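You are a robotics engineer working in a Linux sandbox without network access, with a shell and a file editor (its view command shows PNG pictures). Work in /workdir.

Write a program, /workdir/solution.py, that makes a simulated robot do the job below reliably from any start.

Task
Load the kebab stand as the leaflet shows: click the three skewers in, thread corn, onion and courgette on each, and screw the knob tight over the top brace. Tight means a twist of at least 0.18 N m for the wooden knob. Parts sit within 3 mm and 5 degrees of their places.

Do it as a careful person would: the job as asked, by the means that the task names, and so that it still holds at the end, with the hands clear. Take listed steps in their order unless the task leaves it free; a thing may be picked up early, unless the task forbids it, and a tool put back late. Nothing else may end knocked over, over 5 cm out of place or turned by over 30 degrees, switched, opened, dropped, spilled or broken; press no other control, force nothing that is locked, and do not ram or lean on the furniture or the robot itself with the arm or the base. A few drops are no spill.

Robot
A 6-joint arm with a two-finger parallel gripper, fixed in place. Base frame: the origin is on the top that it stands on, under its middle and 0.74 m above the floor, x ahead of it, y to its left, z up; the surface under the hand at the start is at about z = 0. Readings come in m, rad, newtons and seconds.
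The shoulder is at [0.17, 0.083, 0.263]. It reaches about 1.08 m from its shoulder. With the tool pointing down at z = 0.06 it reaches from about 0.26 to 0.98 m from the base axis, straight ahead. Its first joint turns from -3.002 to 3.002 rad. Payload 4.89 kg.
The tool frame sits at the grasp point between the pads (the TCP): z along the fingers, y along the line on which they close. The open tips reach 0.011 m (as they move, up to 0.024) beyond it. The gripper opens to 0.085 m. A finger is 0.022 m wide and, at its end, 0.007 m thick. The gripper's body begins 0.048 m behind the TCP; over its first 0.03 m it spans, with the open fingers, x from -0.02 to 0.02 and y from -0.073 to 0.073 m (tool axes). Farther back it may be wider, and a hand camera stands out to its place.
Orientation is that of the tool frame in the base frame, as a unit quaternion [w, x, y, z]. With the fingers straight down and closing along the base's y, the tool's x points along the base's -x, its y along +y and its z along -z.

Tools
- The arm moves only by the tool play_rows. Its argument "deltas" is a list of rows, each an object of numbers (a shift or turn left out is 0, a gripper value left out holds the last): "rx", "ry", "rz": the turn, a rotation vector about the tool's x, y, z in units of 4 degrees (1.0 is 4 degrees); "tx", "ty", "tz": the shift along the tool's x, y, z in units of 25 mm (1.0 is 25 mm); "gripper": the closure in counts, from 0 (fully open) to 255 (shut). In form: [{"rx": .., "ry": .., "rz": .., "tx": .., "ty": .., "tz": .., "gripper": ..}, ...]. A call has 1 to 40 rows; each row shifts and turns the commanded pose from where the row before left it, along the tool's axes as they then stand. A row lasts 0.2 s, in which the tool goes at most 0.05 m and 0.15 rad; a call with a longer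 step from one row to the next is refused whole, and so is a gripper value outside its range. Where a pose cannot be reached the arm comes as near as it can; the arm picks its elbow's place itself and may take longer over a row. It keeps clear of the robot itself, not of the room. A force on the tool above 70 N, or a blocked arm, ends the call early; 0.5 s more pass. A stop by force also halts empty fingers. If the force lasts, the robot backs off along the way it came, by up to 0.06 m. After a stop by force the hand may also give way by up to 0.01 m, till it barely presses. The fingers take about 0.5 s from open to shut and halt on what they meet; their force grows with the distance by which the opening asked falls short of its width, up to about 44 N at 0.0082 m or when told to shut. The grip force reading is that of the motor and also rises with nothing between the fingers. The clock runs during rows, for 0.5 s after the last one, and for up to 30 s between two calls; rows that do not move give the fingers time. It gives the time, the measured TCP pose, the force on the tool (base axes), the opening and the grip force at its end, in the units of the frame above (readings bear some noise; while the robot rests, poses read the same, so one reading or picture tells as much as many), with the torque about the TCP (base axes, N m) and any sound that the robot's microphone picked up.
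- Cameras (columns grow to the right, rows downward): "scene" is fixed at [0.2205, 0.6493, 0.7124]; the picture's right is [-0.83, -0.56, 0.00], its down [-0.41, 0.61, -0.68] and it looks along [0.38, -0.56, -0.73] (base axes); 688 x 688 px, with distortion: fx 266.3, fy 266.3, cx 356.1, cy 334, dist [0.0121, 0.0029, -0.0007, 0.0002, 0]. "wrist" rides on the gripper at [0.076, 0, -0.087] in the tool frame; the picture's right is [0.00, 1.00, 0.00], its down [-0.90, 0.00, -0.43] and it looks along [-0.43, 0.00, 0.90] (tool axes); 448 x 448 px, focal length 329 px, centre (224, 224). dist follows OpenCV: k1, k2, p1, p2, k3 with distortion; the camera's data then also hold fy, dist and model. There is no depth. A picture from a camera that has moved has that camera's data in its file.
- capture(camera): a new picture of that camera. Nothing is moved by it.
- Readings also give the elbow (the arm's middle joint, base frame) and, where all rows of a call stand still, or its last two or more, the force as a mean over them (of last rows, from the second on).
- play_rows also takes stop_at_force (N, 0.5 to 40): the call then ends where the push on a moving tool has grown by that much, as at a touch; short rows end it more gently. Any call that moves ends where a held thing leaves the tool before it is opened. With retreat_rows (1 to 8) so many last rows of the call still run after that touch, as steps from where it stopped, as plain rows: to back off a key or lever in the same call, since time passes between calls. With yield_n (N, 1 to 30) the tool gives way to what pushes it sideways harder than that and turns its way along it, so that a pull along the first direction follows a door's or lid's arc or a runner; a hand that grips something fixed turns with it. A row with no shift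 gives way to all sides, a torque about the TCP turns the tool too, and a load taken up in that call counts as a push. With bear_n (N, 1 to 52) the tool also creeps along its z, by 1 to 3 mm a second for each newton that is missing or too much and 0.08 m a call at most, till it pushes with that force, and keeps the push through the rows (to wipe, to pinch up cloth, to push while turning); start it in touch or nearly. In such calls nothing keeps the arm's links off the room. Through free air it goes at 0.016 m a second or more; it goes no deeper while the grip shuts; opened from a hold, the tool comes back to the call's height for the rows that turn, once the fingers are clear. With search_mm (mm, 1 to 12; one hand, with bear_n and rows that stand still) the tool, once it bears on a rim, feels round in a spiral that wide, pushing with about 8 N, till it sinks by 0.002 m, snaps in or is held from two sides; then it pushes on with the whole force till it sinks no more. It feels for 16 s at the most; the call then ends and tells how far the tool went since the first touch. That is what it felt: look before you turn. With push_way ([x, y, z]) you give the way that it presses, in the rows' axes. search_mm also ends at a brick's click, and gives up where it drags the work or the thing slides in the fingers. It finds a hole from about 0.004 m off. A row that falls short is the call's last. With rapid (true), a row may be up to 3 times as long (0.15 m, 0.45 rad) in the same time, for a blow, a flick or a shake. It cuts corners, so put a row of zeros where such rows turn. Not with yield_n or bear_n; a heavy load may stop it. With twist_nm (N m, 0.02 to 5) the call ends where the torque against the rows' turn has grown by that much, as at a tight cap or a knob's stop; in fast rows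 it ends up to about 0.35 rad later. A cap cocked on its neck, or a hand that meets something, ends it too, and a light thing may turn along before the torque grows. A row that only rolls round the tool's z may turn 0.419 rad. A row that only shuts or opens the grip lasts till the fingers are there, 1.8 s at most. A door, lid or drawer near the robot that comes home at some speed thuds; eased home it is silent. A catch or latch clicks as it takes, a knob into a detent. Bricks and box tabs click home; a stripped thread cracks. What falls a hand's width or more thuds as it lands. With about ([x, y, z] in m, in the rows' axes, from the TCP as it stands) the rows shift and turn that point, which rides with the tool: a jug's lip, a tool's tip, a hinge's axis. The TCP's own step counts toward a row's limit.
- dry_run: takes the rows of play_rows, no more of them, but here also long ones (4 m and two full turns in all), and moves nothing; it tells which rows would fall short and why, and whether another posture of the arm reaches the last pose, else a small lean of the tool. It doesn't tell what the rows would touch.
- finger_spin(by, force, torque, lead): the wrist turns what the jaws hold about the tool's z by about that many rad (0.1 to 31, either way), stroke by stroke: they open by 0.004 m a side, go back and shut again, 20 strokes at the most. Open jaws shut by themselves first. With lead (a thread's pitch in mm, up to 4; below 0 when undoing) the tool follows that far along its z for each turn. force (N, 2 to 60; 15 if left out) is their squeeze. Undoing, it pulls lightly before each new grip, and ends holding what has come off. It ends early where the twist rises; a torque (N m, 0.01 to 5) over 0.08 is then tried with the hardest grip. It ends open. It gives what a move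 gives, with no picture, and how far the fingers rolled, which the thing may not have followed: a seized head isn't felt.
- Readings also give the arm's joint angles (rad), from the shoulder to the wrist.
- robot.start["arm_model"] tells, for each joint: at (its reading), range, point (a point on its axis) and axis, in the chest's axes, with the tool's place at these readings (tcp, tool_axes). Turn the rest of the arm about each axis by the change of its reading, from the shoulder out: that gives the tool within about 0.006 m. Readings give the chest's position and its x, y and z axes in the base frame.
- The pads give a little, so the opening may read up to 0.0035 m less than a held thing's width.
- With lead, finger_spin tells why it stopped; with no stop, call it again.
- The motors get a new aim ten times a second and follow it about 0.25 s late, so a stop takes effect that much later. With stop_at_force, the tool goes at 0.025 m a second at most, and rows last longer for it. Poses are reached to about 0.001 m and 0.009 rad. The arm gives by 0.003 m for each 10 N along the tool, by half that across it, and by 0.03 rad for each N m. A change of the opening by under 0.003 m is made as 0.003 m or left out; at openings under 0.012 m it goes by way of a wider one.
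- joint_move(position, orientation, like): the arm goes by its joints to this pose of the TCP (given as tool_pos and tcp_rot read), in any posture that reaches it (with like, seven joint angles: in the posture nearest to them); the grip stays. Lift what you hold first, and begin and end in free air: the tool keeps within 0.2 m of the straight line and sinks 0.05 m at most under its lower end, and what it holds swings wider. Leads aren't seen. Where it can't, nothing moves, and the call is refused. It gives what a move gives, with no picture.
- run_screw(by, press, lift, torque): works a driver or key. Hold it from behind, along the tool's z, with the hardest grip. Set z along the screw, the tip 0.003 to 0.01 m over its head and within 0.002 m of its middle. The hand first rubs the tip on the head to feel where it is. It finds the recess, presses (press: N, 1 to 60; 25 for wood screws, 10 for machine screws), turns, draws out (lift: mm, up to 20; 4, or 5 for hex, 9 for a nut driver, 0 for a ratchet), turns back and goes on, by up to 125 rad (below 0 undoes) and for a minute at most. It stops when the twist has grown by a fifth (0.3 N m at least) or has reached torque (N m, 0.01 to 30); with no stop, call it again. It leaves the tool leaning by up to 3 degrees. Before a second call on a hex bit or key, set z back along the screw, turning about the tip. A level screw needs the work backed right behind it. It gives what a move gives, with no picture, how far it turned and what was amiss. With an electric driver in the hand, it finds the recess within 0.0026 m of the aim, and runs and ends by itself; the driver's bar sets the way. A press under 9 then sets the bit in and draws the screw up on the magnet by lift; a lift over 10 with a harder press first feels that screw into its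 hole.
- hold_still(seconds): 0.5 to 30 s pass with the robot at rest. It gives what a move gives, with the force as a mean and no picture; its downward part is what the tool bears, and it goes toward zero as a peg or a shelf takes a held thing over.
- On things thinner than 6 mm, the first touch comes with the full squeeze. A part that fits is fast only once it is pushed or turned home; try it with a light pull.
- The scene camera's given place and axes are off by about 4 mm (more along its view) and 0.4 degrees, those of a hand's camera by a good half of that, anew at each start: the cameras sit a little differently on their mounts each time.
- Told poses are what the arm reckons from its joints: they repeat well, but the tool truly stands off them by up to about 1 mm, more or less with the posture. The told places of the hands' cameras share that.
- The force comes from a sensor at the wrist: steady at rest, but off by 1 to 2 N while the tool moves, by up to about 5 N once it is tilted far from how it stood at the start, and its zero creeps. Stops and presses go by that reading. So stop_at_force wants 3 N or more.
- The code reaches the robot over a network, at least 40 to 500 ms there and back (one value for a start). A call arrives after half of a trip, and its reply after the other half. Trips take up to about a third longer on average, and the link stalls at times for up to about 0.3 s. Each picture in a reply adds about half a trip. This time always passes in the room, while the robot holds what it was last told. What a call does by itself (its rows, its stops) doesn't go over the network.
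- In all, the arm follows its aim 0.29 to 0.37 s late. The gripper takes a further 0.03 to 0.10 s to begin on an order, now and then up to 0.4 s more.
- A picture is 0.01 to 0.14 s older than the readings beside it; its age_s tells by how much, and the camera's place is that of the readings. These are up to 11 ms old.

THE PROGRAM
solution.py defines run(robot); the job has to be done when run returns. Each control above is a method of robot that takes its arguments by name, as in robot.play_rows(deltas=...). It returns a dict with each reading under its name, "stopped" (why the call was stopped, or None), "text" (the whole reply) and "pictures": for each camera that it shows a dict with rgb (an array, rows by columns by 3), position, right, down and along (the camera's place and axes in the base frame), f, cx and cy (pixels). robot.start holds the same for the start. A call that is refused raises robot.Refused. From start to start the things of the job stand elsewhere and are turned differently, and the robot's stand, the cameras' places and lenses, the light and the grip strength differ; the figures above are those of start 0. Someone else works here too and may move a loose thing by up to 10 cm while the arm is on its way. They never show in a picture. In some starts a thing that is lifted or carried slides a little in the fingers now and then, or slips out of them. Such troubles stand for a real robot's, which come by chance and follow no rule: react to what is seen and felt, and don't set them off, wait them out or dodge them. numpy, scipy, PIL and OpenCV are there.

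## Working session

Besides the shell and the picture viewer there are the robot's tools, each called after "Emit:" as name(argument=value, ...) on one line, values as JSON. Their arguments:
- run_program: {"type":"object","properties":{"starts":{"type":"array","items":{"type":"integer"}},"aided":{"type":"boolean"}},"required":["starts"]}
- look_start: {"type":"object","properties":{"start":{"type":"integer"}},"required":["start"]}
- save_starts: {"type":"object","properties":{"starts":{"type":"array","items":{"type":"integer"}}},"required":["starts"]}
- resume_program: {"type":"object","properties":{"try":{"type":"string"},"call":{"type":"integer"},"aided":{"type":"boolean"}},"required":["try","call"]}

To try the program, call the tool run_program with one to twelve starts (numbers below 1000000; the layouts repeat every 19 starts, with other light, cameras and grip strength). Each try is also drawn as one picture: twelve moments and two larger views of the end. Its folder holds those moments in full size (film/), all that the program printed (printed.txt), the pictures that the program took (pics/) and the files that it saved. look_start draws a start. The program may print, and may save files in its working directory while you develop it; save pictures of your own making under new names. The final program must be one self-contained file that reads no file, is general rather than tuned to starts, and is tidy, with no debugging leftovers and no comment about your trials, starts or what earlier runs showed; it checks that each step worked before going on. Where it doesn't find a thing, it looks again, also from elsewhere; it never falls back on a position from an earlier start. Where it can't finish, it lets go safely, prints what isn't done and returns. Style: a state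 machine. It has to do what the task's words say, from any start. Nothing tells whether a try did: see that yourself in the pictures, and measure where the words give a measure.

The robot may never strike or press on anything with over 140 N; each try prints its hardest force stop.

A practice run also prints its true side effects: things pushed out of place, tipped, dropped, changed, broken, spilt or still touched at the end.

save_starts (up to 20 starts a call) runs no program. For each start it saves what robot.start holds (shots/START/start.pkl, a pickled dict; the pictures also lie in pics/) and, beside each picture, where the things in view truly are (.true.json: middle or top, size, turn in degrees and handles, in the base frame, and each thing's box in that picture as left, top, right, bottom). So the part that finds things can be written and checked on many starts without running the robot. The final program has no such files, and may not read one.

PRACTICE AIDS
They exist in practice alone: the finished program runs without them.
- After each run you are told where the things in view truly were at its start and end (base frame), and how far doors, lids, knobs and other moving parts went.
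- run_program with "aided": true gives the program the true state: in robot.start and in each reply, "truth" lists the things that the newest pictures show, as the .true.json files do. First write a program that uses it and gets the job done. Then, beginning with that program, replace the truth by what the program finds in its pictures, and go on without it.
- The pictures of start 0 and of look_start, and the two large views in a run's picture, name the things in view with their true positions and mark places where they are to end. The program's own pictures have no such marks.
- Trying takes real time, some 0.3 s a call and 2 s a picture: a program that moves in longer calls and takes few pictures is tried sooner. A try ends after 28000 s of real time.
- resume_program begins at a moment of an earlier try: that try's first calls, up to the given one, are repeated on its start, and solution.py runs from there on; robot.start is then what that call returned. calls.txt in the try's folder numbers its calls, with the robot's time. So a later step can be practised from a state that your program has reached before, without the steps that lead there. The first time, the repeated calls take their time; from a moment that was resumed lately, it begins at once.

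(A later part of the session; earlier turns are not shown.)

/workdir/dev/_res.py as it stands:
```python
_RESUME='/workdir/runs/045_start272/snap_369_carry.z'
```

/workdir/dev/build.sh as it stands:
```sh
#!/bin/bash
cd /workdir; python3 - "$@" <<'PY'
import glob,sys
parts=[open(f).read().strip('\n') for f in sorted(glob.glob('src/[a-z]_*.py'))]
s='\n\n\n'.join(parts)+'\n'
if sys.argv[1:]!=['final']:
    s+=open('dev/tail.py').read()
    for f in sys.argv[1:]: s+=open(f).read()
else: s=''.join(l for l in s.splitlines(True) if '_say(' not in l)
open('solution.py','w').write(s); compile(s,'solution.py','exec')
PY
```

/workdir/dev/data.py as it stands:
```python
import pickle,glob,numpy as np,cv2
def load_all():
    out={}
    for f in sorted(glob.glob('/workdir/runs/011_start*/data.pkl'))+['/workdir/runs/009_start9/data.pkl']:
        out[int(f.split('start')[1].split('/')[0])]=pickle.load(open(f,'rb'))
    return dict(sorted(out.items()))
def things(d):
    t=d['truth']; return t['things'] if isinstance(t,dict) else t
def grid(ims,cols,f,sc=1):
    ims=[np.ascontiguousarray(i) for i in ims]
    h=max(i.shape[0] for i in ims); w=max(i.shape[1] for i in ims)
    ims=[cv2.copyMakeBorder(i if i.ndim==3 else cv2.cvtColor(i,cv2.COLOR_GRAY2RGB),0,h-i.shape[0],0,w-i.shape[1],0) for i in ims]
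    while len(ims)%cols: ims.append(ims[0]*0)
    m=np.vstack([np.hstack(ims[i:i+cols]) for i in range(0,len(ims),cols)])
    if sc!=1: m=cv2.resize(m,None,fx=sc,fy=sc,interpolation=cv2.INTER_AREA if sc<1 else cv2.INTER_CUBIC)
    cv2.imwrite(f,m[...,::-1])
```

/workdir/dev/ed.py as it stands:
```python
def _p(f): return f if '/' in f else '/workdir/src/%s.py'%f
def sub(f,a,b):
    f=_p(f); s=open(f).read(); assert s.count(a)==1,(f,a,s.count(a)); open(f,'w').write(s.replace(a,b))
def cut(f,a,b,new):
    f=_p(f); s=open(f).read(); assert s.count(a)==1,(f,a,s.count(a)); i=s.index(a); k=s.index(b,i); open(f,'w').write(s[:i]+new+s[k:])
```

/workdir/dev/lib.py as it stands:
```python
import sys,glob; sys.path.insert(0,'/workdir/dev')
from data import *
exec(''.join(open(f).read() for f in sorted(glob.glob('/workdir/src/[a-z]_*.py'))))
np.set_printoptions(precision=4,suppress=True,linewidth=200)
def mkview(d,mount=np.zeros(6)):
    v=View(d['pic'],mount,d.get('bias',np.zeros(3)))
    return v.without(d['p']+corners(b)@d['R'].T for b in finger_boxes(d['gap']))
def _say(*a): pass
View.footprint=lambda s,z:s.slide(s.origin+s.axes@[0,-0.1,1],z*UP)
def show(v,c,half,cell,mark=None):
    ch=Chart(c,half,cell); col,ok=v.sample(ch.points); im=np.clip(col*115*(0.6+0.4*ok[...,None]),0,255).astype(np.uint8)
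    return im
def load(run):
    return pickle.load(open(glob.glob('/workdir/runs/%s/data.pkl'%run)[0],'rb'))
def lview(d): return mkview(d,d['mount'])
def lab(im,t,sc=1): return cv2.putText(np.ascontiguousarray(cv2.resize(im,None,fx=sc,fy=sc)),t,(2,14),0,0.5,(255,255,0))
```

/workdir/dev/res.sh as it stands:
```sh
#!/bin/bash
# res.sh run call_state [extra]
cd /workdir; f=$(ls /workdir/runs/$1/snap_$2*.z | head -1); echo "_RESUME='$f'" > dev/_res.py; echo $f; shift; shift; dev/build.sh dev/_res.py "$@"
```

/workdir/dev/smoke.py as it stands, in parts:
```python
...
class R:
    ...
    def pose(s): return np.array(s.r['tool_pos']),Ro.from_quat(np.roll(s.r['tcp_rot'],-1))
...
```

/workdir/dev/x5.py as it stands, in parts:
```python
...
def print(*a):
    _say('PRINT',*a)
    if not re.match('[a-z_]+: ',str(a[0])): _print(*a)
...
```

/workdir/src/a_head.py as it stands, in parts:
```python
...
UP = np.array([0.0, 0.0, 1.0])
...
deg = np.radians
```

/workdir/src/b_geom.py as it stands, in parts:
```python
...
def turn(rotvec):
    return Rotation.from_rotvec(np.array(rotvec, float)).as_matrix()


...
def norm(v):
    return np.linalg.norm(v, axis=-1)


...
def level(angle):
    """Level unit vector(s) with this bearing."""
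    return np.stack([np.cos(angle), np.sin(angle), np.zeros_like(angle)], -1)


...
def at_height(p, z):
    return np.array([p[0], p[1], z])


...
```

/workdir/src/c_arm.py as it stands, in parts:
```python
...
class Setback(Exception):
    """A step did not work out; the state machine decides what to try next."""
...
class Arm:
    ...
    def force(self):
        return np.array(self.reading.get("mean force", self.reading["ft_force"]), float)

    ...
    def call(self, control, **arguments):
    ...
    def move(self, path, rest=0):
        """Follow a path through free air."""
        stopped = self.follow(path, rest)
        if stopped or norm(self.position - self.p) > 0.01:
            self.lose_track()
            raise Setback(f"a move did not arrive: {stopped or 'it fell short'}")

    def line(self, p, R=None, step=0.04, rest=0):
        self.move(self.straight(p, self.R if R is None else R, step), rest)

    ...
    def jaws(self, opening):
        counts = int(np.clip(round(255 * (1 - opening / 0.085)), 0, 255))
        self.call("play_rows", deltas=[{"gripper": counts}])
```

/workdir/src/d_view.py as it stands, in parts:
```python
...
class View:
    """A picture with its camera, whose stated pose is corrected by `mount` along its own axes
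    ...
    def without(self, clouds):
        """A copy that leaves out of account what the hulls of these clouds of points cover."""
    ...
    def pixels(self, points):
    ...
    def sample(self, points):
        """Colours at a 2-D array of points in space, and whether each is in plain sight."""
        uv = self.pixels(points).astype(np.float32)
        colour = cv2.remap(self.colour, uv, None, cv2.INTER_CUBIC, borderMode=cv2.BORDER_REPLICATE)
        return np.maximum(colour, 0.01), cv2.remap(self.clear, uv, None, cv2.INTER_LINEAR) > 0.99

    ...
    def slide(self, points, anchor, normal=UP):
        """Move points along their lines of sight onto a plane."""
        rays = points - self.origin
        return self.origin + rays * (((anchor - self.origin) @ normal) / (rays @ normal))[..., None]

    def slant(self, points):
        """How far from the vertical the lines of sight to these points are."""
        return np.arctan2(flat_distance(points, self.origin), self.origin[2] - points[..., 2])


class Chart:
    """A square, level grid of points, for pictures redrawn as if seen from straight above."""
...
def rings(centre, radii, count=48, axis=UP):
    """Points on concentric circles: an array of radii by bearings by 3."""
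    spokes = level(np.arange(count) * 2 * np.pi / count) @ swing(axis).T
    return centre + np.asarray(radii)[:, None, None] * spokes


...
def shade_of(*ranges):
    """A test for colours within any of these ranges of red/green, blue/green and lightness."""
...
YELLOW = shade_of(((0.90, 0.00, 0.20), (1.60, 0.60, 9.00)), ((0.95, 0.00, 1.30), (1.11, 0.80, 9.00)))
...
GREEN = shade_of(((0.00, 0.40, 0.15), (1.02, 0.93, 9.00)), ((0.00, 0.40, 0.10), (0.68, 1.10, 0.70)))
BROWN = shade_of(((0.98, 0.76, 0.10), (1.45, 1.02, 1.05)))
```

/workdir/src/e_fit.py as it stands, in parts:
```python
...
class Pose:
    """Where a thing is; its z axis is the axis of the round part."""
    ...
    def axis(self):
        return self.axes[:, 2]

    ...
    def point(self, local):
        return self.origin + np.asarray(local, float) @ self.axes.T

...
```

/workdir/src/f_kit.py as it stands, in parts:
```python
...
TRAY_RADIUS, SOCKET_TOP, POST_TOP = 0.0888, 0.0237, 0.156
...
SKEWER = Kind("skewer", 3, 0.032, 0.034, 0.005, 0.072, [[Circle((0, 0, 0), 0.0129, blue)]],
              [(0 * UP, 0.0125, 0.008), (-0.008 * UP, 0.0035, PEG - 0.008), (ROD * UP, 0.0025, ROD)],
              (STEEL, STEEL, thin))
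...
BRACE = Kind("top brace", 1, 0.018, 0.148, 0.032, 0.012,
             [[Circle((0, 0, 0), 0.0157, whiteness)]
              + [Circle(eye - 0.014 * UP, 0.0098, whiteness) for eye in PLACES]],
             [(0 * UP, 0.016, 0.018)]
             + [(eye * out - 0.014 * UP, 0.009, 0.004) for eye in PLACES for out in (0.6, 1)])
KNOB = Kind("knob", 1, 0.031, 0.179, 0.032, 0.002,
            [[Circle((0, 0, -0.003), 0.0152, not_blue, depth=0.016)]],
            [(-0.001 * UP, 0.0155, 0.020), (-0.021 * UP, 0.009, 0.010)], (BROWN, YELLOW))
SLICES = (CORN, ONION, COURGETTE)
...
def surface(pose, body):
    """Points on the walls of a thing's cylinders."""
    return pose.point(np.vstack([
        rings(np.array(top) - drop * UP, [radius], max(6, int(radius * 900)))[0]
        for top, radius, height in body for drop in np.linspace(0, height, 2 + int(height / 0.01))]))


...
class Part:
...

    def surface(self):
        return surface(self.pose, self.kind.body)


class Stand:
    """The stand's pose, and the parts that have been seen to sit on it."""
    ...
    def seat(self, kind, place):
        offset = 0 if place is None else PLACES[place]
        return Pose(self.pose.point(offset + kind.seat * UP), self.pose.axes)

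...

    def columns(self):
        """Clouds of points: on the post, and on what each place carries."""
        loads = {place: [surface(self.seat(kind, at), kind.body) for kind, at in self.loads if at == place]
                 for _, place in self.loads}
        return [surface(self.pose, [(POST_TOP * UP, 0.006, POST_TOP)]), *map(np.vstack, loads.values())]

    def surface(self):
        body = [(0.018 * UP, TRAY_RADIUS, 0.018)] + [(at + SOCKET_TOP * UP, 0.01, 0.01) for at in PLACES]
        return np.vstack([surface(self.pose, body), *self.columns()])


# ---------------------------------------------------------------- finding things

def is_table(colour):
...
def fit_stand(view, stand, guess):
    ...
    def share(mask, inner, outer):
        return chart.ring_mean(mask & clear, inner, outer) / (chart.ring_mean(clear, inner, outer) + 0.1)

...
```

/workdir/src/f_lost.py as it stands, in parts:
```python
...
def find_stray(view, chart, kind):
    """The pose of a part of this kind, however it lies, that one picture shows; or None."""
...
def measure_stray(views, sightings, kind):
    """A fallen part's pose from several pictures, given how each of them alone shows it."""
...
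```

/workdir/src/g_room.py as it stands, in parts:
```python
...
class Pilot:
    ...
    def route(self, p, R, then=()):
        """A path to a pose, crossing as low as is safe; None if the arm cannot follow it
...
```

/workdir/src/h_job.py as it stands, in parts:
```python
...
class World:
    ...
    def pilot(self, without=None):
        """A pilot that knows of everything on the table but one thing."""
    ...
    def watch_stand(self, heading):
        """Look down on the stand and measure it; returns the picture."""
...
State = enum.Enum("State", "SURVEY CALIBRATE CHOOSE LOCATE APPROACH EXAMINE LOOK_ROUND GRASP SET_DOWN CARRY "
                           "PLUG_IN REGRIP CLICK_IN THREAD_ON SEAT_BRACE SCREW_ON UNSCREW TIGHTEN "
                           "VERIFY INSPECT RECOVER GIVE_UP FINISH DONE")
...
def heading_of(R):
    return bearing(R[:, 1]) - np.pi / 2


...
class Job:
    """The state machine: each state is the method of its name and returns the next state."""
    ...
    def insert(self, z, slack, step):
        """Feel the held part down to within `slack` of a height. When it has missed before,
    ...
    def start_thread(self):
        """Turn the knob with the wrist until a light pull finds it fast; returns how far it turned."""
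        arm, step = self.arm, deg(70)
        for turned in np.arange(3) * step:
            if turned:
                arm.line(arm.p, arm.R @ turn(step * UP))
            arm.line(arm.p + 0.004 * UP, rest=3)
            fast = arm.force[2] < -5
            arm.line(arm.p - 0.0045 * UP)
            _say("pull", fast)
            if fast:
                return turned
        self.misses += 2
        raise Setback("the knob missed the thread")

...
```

```bash
cd /workdir && grep -v "err \[" runs/054_start272/log.txt | cut -c1-190 | awk '/^CARRY|^SEAT|^SCREW|^TIGHT|^RECOV|^SET_D|slid|pull|MISJ|rise|HELD|rolled|SETBACK|twists/' | head -50; grep -A22 "^SCREW_ON" runs/054_start272/log.txt | tail -22 | cut -c1-170
```

```text
CARRY cpu=1 ('top brace', [0.0562, 0.8441, 0.018], np.float64(0.0))
  #372 pic 0 HELD top brace d=[-13.8, -2.9, 0.1] dtilt=-0
slid [-0.      0.0001  0.    ] 7.7
SEAT_BRACE cpu=2 ('top brace', [0.0562, 0.8441, 0.018], np.float64(0.0))
  #377 pic 1 HELD top brace d=[-13.6, -1.2, 0.4] dtilt=-0
rise -0.0002718333476764423
SET_DOWN cpu=3 ('knob', [0.3118, 0.9532, 0.031], np.float64(0.0))
MISJUDGE
CARRY cpu=3 ('knob', [0.0807, 0.684, 0.031], np.float64(0.0))
  #417 pic 7 HELD wooden knob d=[3.4, 5.1, 0.0] dtilt=-0
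SCREW_ON cpu=4 ('knob', [0.0807, 0.684, 0.031], np.float64(0.0))
knob rise 0.00761279484060573
  #422 pic 8 HELD wooden knob d=[3.7, 6.0, -0.1] dtilt=-0
pull False
pull False
pull False
  SETBACK the knob missed the thread
RECOVER cpu=4 ('knob', [0.0807, 0.684, 0.031], np.float64(0.0))
SET_DOWN cpu=4 ('knob', [0.0807, 0.684, 0.031], np.float64(0.0))
CARRY cpu=5 ('knob', [0.0895, 0.6689, 0.031], np.float64(0.0))
  #455 pic 11 HELD wooden knob d=[-0.3, -0.4, 0.3] dtilt=1
SCREW_ON cpu=5 ('knob', [0.0895, 0.6689, 0.031], np.float64(0.0))
knob rise 0.006699965251699219
  #460 pic 12 HELD wooden knob d=[-0.3, -0.3, -0.2] dtilt=-0
pull False
pull True
     > fingers rolled: 17.104
     > fingers rolled: 15.708
     > fingers rolled: 0.524
TIGHTEN cpu=5 ('knob', [0.0895, 0.6689, 0.031], np.float64(0.0))
twists [0.0, 0.1, 0.13, 0.14, 0.18, 0.2, 0.26, 0.31, 0.37]
rise 0.0009164271226602405
  #459 play_ n=7 {'stop_at_force': 5} t=767 p=[0.3252, 0.683, 0.1877] F=[0.8, 0.1, 1.7] T=[0.01, 0.13, 0.01] gap=0.0321/25  stopped in row 7: FORCE
knob rise 0.006699965251699219
  #460 pic 12 HELD wooden knob d=[-0.3, -0.3, -0.2] dtilt=-0
confirm [0.66 0.61 0.   0.77] [0.0005 0.0006 0.    ]
  #461 play_ n=4  t=770 p=[0.3251, 0.6828, 0.1915] F=[0.9, 0.4, 0.4] T=[-0.07, 0.15, -0.02] gap=0.0321/25  
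  #462 play_ n=1  t=771 p=[0.3255, 0.6823, 0.1875] F=[-0.5, 0.5, 2.7] T=[-0.06, 0.09, 0.01] gap=0.0321/25  
pull False
  #463 play_ n=9  t=774 p=[0.325, 0.6834, 0.1872] F=[-1.3, 4.0, 0.7] T=[-0.07, 0.07, 0.02] gap=0.0321/25  
      err [-0.6, 0.9, -0.0]
  #464 play_ n=4  t=776 p=[0.325, 0.6833, 0.1872] F=[-0.2, 5.1, -6.9] T=[0.05, 0.03, 0.01] gap=0.0321/25  
      err [-0.6, 0.8, -4.0]
  #465 play_ n=1  t=777 p=[0.325, 0.6833, 0.1872] F=[-1.5, 3.1, 3.2] T=[-0.08, 0.11, -0.01] gap=0.0321/25  
pull True
      err [-0.6, 0.8, 0.5]
  #466 finge n=0 {'by': 24, 'force': 20, 'torque': 0.07, 'lead': 1.25} t=844 p=[0.3256, 0.6823, 0.1839] F=[0.9, 0.5, 1.0] T=[-0.09, 0.14, 0.01] gap=0.0473/0  
     > fingers rolled: 17.104
     > strokes: 6
  #467 finge n=0 {'by': 24, 'force': 20, 'torque': 0.07, 'lead': 1.25} t=909 p=[0.3254, 0.6828, 0.181] F=[0.6, 0.1, 1.2] T=[-0.02, 0.1, 0.0] gap=0.0473/0  
     > fingers rolled: 15.708
     > strokes: 6
  #468 finge n=0 {'by': 24, 'force': 20, 'torque': 0.07, 'lead': 1.25} t=934 p=[0.3254, 0.6828, 0.1809] F=[0.8, 0.4, 0.4] T=[-0.08, 0.12, 0.0] gap=0.0467/0  the twist at 
     > fingers rolled: 0.524
```

```bash
cd /workdir && python3 - <<'E'
import sys; sys.path.insert(0,'/workdir/dev')
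from ed import *
sub('h_job','''            arm.line(arm.p + 0.004 * UP, rest=3)
            fast = arm.force[2] < -5
            arm.line(arm.p - 0.0045 * UP)
''','''            before = arm.position
            arm.line(arm.p + 0.0045 * UP, rest=3)
            fast = arm.force[2] < -3 and norm(arm.position - before) < 0.002
            arm.line(arm.p - 0.005 * UP)
''')
E
cat > dev/x7.py <<'E'

# practice harness: let go of the part over the tray, between two skewers
_carry=Job.carry; _left=[_DROPS if '_DROPS' in globals() else 1]
def _carry2(self):
    w=self.world; arm=self.arm; k=w.held.kind
    if _left[0]>0:
        _left[0]-=1; rng=np.random.default_rng(int(_tm.time()*1000)%2**32)
        w.watch_stand(heading_of(arm.R))
        a=w.stand.pose.yaw+deg(60+120*rng.integers(3))+rng.normal(0,0.15)
        p=at_height(w.stand.pose.origin+rng.uniform(0.03,0.06)*level(a),0.2); R=arm.R
        arm.move(w.pilot().route(p,R)); arm.jaws(k.width+0.008); _say('DROP',k.name,p.round(3))
        arm.call('hold_still',seconds=1); arm.jaws(0); raise Setback('dropped')
    return _carry(self)
Job.carry=_carry2
Job.screw_on=lambda self:State.DONE
E
echo "_DROPS=4" > dev/_n.py; dev/res.sh 045_start272 454_carry dev/_n.py dev/x7.py; python3 dev/smoke.py
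cat > /tmp/t76.py <<'E'
import sys; sys.path.insert(0,'/workdir/dev')
from lib import *
import json
fs=[f for f in sorted(glob.glob('/workdir/runs/047_start76/pics/*_wrist.png')) if int(f.split('/')[-1][:3])>=522]
ims=[]
for f in fs:
    j=json.load(open(f[:-3]+'json')); j['rgb']=cv2.imread(f)[...,::-1]; j['position']=np.array(j['position']); v=View(j)
    k=np.array([0.726,-0.155,0.024]); uv=v.pixels(k)
    if (uv>20).all() and (uv<428).all():
        im=np.pad(j['rgb'],((80,80),(80,80),(0,0)))[int(uv[1]):int(uv[1])+160,int(uv[0]):int(uv[0])+160]
        ims.append(lab(im,f.split('/')[-1][:3]+' z%.2f'%j['position'][2],2))
grid(ims,5,'/workdir/dev/v.png')
E
python3 /tmp/t76.py
```

```text
/workdir/runs/045_start272/snap_454_carry.z
```

View /workdir/dev/v.png

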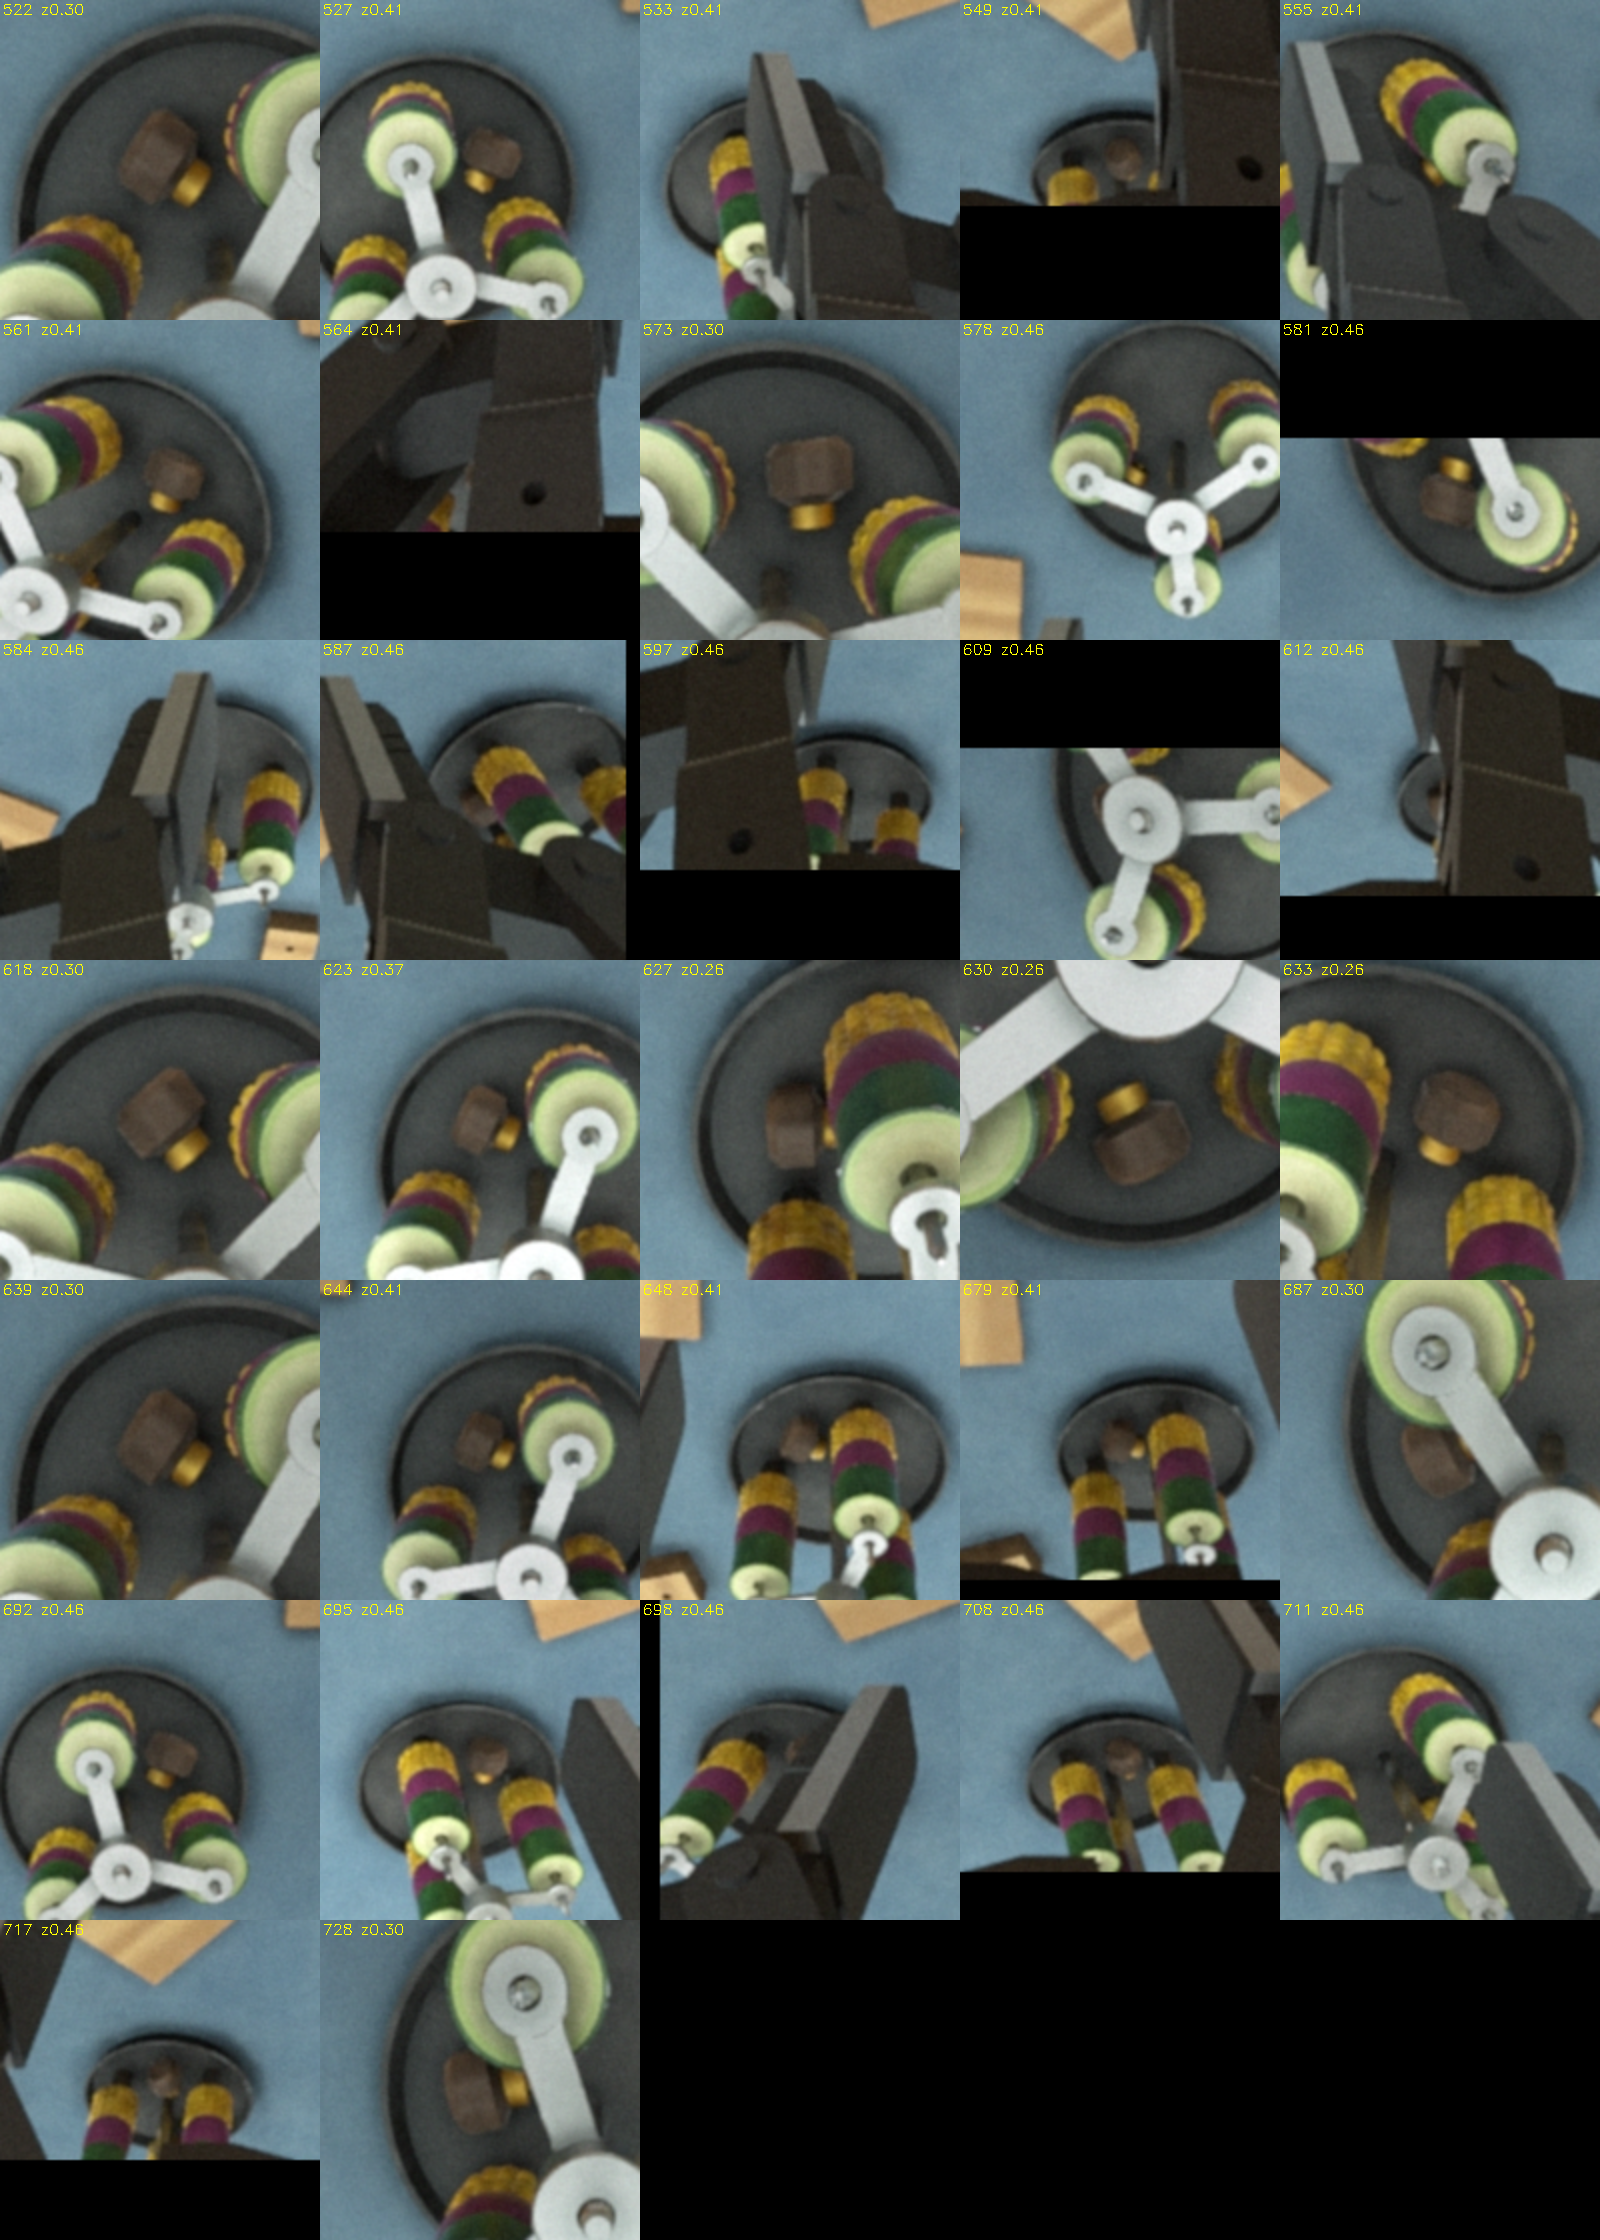

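```bash
cd /workdir && cat > /tmp/t76b.py <<'E'
import sys; sys.path.insert(0,'/workdir/dev')
from lib import *
import json
st=Stand(Pose(np.array([0.763,-0.137,0]),turn([0,0,deg(30)])))
st.loads=[(k,p) for k in (SKEWER,*SLICES) for p in range(3)]+[(BRACE,None)]
S=[]
ims=[]
for n in (522,527,561,573,618,623,627,630,633,639,644,692):
    f='/workdir/runs/047_start76/pics/%d_wrist.png'%n
    j=json.load(open(f[:-3]+'json')); j['rgb']=cv2.imread(f)[...,::-1]; j['position']=np.array(j['position']); v=View(j)
    pose=fit_stand(v,st,st.pose); s=copy.copy(st); s.pose=pose or st.pose
    v=v.without(s.columns())
    p=find_stray(v,Chart(np.array([0.75,-0.14,0.02]),0.12,0.0015),KNOB)
    print(n,pose is not None,p and (p.point([0,0,-0.0155]).round(4),p.axis.round(2)))
    if n in(627,630,633) and p: S.append((v,p))
    ims.append((j['rgb']*(0.4+0.6*v.clear[...,None])).astype(np.uint8))
if len(S)>1:
    p=measure_stray(*zip(*S),KNOB); print(p and (p.point([0,0,-0.0155]).round(4),p.axis.round(2)))
grid(ims,4,'/workdir/dev/v.png',0.8)
E
python3 /tmp/t76b.py; python3 - <<'E'
import sys; sys.path.insert(0,'/workdir/dev')
from ed import *
cut('f_kit','''    def columns(self):''','''    def surface(self):
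        body = [(0.018''','''    def columns(self):
        """Clouds of points: on the post, on what each place carries, and on each of the brace's arms."""
        clouds = {None: [surface(self.pose, [(POST_TOP * UP, 0.006, POST_TOP)])]}
        for kind, place in self.loads:
            if kind is BRACE:
                hub, *arms = kind.body
                for k in range(0, len(arms), 2):
                    clouds[kind, k] = [surface(self.seat(kind, place), [hub, *arms[k:k + 2]])]
            else:
                clouds.setdefault(place, []).append(surface(self.seat(kind, place), kind.body))
        return [np.vstack(cloud) for cloud in clouds.values()]

''')
E
echo; python3 /tmp/t76b.py
```

```text
522 True (array([ 0.7271, -0.1524,  0.033 ]), array([-0.65, -0.76, -0.02]))
527 True None
561 True None
573 True (array([ 0.7243, -0.1532,  0.0366]), array([-0.63, -0.77, -0.08]))
618 True (array([ 0.727 , -0.1528,  0.0236]), array([-0.6, -0.8, -0.1]))
623 True (array([ 0.7271, -0.152 ,  0.0195]), array([-0.61, -0.77, -0.2 ]))
627 True None
630 False None
633 True None
639 True None
644 True (array([ 0.7263, -0.1516,  0.0252]), array([-0.61, -0.77, -0.17]))
692 True None

522 True (array([ 0.7297, -0.1536,  0.0179]), array([-0.51, -0.84, -0.2 ]))
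527 True (array([ 0.7213, -0.1528,  0.0251]), array([-0.56, -0.73,  0.38]))
561 True None
573 True (array([ 0.7242, -0.1525,  0.0347]), array([-0.63, -0.77, -0.08]))
618 True (array([ 0.7261, -0.152 ,  0.0365]), array([-0.68, -0.73, -0.07]))
623 True (array([ 0.7261, -0.1513,  0.0257]), array([-0.62, -0.77, -0.16]))
627 True None
630 False (array([ 0.7255, -0.1604,  0.0363]), array([-0.62, -0.78,  0.08]))
633 True None
639 True (array([ 0.7266, -0.1524,  0.0366]), array([-0.64, -0.76, -0.02]))
644 True None
692 True None
```

View /workdir/dev/v.png

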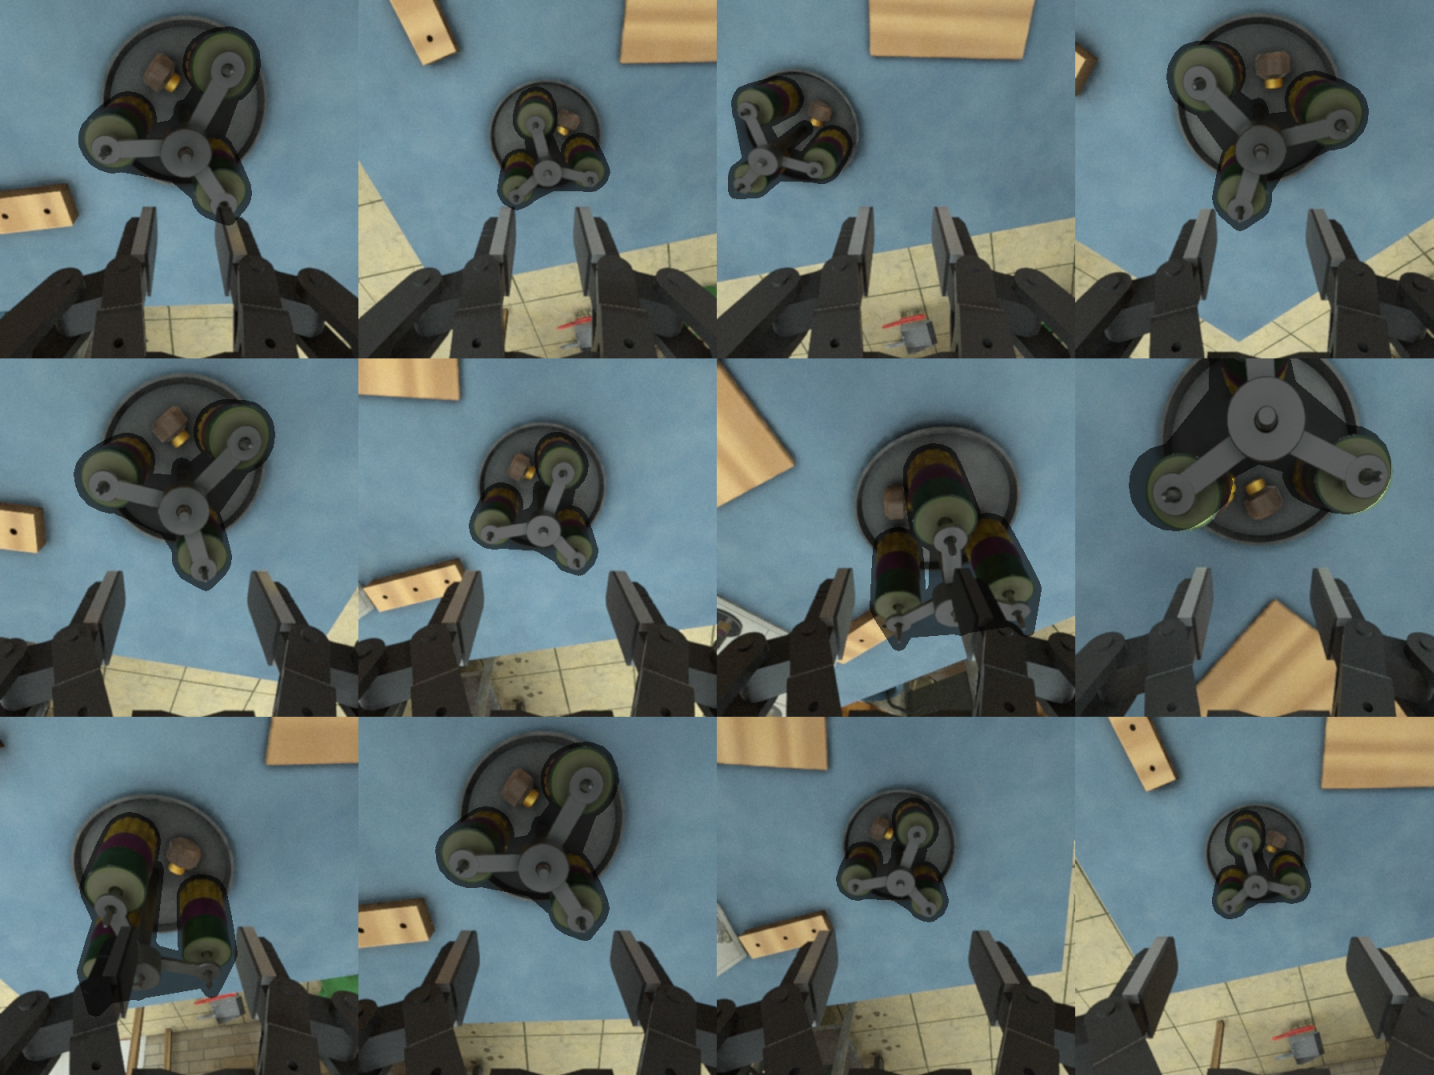

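```bash
cd /workdir && cat > /tmp/t76c.py <<'E'
import sys; sys.path.insert(0,'/workdir/dev')
from lib import *
import json
ims=[]
k=np.array([0.726,-0.155,0.024])
for n in (561,630,633,644,692):
    f='/workdir/runs/047_start76/pics/%d_wrist.png'%n
    j=json.load(open(f[:-3]+'json')); j['rgb']=cv2.imread(f)[...,::-1]; j['position']=np.array(j['position']); v=View(j)
    ch=Chart(k,0.05,0.0004)
    ims+=[show(v,k,0.05,0.0004),(np.nan_to_num(v.share(BROWN,ch.points))*255).astype(np.uint8),(np.nan_to_num(v.share(YELLOW,ch.points))*255).astype(np.uint8)]
grid(ims,6,'/workdir/dev/v.png',1)
# statistics over lights
K=[];T=[];X=[]
for f in sorted(glob.glob('/workdir/runs/0[34]*_start*/data.pkl')):
    D=pickle.load(open(f,'rb')); kk=[];tt=[]
    for d in D['log']:
        if not d.get('truth') or d['tag'] not in('locate','approach','calibrate'): continue
        for t in d['truth']:
            if t['name']=='wooden knob' and t['tilt']<3 and len(kk)<3 and d['tag']!='calibrate':
                v=lview(d); c,ok=v.sample(rings(np.array(t['centre'])+0.008*UP,[0.004,0.008,0.012],16))
                if ok.all() and (abs(v.pixels(np.array(t['centre']))-224)<190).all(): kk.append(c.reshape(-1,3))
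            if t['name']=='kebab stand' and d['tag']=='calibrate' and len(tt)<3:
                v=lview(d); c,ok=v.sample(rings(at_height(t['centre'],0.01),[0.03,0.07,0.075],24)); tt.append(c[ok])
    if kk and tt:
        a=np.median(np.vstack(kk),0); b=np.median(np.vstack(tt),0)
        K.append([a[0]/a[1],a[2]/a[1],a.mean(),a[0]/a[2]]); T.append([b[0]/b[1],b[2]/b[1],b.mean(),b[0]/b[2]])
print(len(K))
for A in (K,T): print(np.percentile(A,[0,5,50,95,100],axis=0).round(2))
E
python3 /tmp/t76c.py
```

```text
43
[[1.11 0.74 0.68 1.28]
 [1.12 0.82 0.8  1.31]
 [1.14 0.84 0.88 1.36]
 [1.17 0.86 0.93 1.42]
 [1.3  0.88 0.93 1.75]]
[[0.93 0.97 0.52 0.92]
 [0.93 0.98 0.59 0.93]
 [0.94 0.99 0.61 0.95]
 [0.95 1.   0.64 0.98]
 [0.98 1.01 0.65 1.  ]]
```

View /workdir/dev/v.png

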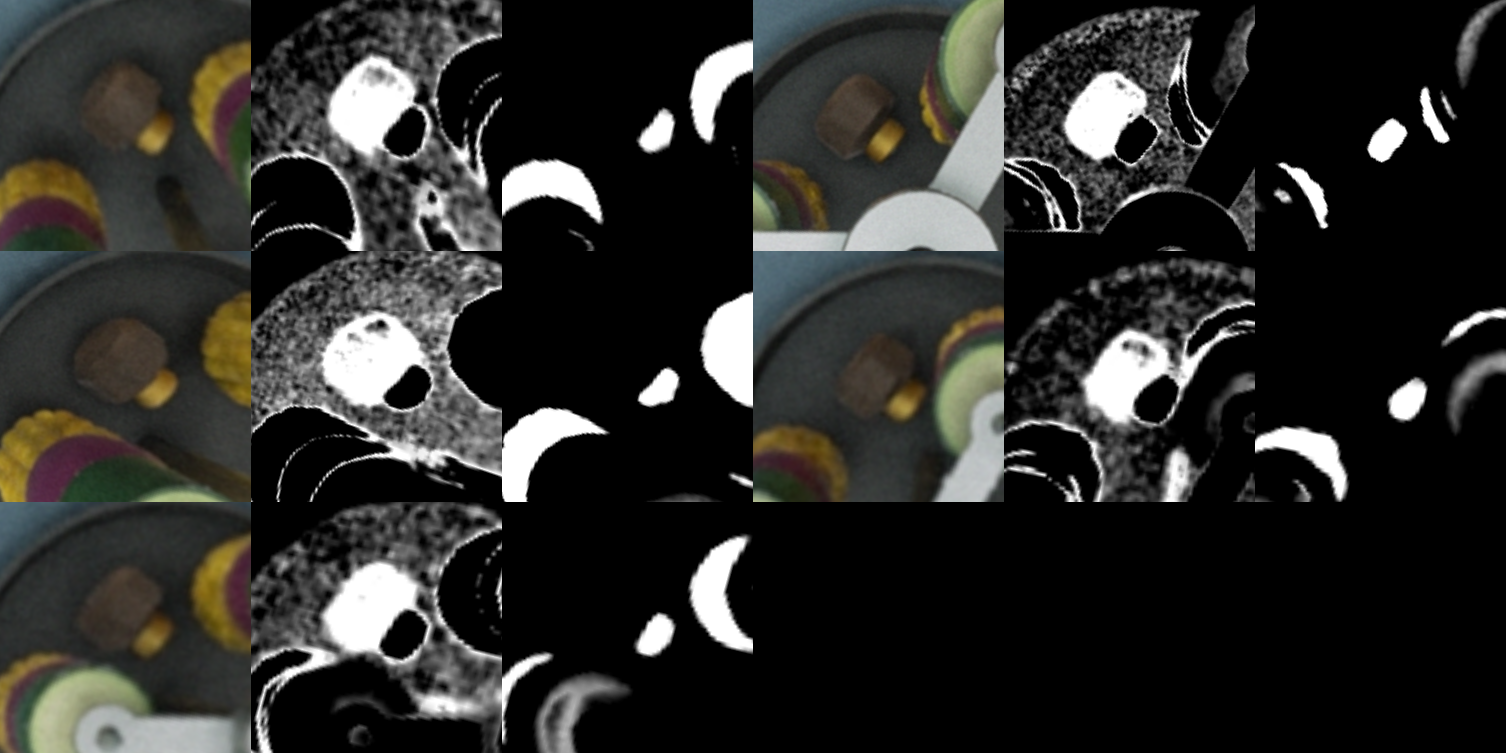

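```bash
cd /workdir && cat > /tmp/kn.py <<'E'
import sys; sys.path.insert(0,'/workdir/dev')
from lib import *
import json
C=[]
for f in sorted(glob.glob('/workdir/runs/0[2-4]*_start*/data.pkl')):
    try: D=pickle.load(open(f,'rb'))
    except Exception: continue
    n=m=0
    for d in D['log']:
        if not d.get('truth') or d.get('held'): continue
        for t in d['truth']:
            if t['name']=='wooden knob' and t['centre'][2]<0.05:
                v=lview(d); c=np.array(t['centre']); uv=v.pixels(c)
                if (abs(uv-224)<185).all() and v.clear[int(uv[1])-12:int(uv[1])+12,int(uv[0])-12:int(uv[0])+12].all() and v.slant(c)<deg(40):
                    if t['tilt']>20 and n<8: n+=1; C.append(('lying',v,c))
                    elif t['tilt']<=20 and m<1 and d['tag']=='survey': m+=1; C.append(('stand',v,c))
st=Stand(Pose(np.array([0.763,-0.137,0]),turn([0,0,deg(30)])))
st.loads=[(k,p) for k in (SKEWER,*SLICES) for p in range(3)]+[(BRACE,None)]
for n in (522,527,561,573,618,623,627,630,633,639,644,692):
    f='/workdir/runs/047_start76/pics/%d_wrist.png'%n
    j=json.load(open(f[:-3]+'json')); j['rgb']=cv2.imread(f)[...,::-1]; j['position']=np.array(j['position']); v=View(j)
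    pose=fit_stand(v,st,st.pose); s=copy.copy(st); s.pose=pose or st.pose
    C.append(('tray',v.without(s.columns()),np.array([0.726,-0.153,0.024])))
print({k:sum(c[0]==k for c in C) for k in('lying','stand','tray')},flush=True)
for lo,hi in((0.98,1.02),(1.01,1.0),(1.03,0.98),(1.05,0.96)):
    KNOB.shades=(shade_of(((lo,0.76,0.10),(1.45,hi,1.05))),YELLOW); R={}
    for k,v,c in C:
        p=find_stray(v,Chart(at_height(c,0.02),0.04,0.0015),KNOB)
        if p:
            q=p.point([0,0,-0.0155]); R.setdefault(k,[]).append((norm(v.slide(q,c)-c),q[2]-c[2]))
    print(lo,hi,{k:(len(r),np.round(1e3*np.percentile(np.array(r)[:,0],[50,90]),1).tolist(),np.round(1e3*np.percentile(np.array(r)[:,1],[10,50,90]),1).tolist()) for k,r in R.items()},flush=True)
E
timeout 550 python3 /tmp/kn.py
```

```text
{'lying': 68, 'stand': 67, 'tray': 12}
0.98 1.02 {'stand': (66, [3.4, 7.2], [1.2, 2.5, 5.8]), 'lying': (68, [0.9, 2.0], [-1.0, 2.2, 7.3]), 'tray': (7, [3.1, 6.3], [-4.4, 6.2, 13.2])}
1.01 1.0 {'stand': (66, [3.3, 6.2], [1.3, 2.6, 5.7]), 'lying': (68, [1.1, 2.1], [-1.0, 0.9, 4.0]), 'tray': (11, [2.5, 8.1], [-1.6, 1.9, 7.1])}
1.03 0.98 {'stand': (66, [3.2, 6.2], [1.3, 2.9, 5.0]), 'lying': (68, [1.1, 2.0], [-1.2, 0.2, 4.0]), 'tray': (11, [2.7, 8.2], [-4.7, 4.4, 10.4])}
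1.05 0.96 {'stand': (66, [3.3, 6.0], [0.9, 3.0, 4.8]), 'lying': (68, [1.1, 2.4], [-1.5, 0.4, 2.9]), 'tray': (11, [2.7, 6.1], [-4.2, 2.4, 11.0])}
```

```bash
cd /workdir && python3 - <<'E'
import sys; sys.path.insert(0,'/workdir/dev')
from ed import *
sub('d_view','((0.98, 0.76, 0.10), (1.45, 1.02, 1.05))','((1.04, 0.76, 0.10), (1.45, 0.97, 1.05))')
E
dev/res.sh 045_start272 454_carry dev/_n.py dev/x7.py; python3 dev/smoke.py
```

```text
/workdir/runs/045_start272/snap_454_carry.z
```

Emit:
resume_program(try="045_start272", call=454, aided=true)

```text
start 272: the program ran to its end; ended at 1191 s after 268 calls; force stops 0; side effects: none; picture: runs/055_start272/film.png
truly, at the start (base frame, m): kebab stand middle [0.325, 0.684, 0.078], turned -87.0 degrees; corn wheel middle [0.221, 0.509, 0.023], turned -113.0 degrees; corn wheel middle [0.106, 0.581, 0.015], turned 145.0 degrees; corn wheel middle [0.366, 0.468, 0.023], turned -170.0 degrees; onion slice middle [0.05, 0.402, 0.012], turned -134.0 degrees; onion slice middle [0.384, 0.267, 0.012], turned 112.0 degrees; onion slice middle [0.179, 0.714, 0.012], turned -60.0 degrees; courgette slice middle [0.018, 0.489, 0.014], turned 16.0 degrees; courgette slice middle [0.395, 0.385, 0.022], turned -94.0 degrees; courgette slice middle [0.313, 0.394, 0.022], turned -166.0 degrees; top brace middle [0.05, 0.832, 0.009], turned -26.0 degrees; steel skewer middle [0.287, 0.836, 0.078], turned -93.0 degrees; steel skewer middle [0.342, 0.833, 0.078], turned -93.0 degrees; steel skewer middle [0.397, 0.831, 0.078], turned -93.0 degrees; wooden knob middle [0.312, 0.954, 0.016], turned 92.0 degrees; vegetable board middle [0.29, 0.468, 0.004], turned -90.0 degrees
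truly, at the end (base frame, m): kebab stand middle [0.325, 0.683, 0.078], turned -86.0 degrees; corn wheel middle [0.355, 0.639, 0.049], turned -62.0 degrees; corn wheel middle [0.273, 0.68, 0.049], turned 60.0 degrees; corn wheel middle [0.349, 0.731, 0.049], turned 25.0 degrees; onion slice middle [0.35, 0.731, 0.076], turned 32.0 degrees; onion slice middle [0.355, 0.639, 0.076], turned -174.0 degrees; onion slice middle [0.273, 0.68, 0.076], turned -171.0 degrees; courgette slice middle [0.273, 0.68, 0.102], turned -69.0 degrees; courgette slice middle [0.355, 0.639, 0.102], turned -30.0 degrees; courgette slice middle [0.35, 0.731, 0.102], turned 29.0 degrees; top brace middle [0.312, 0.682, 0.138], turned -86.0 degrees; steel skewer middle [0.349, 0.731, 0.08], turned 88.0 degrees; steel skewer middle [0.355, 0.639, 0.08], turned -20.0 degrees; steel skewer middle [0.272, 0.68, 0.08], turned -159.0 degrees; wooden knob middle [0.317, 0.634, 0.024], turned 86.0 degrees; skewer block middle [0.342, 0.833, 0.012], turned -93.0 degrees
carry: dropped
examine: a close look did not show the knob
survey: no knob was found
carry: dropped
examine: a close look did not show the knob
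survey: no knob was found
Not done: knob
loads 13
```

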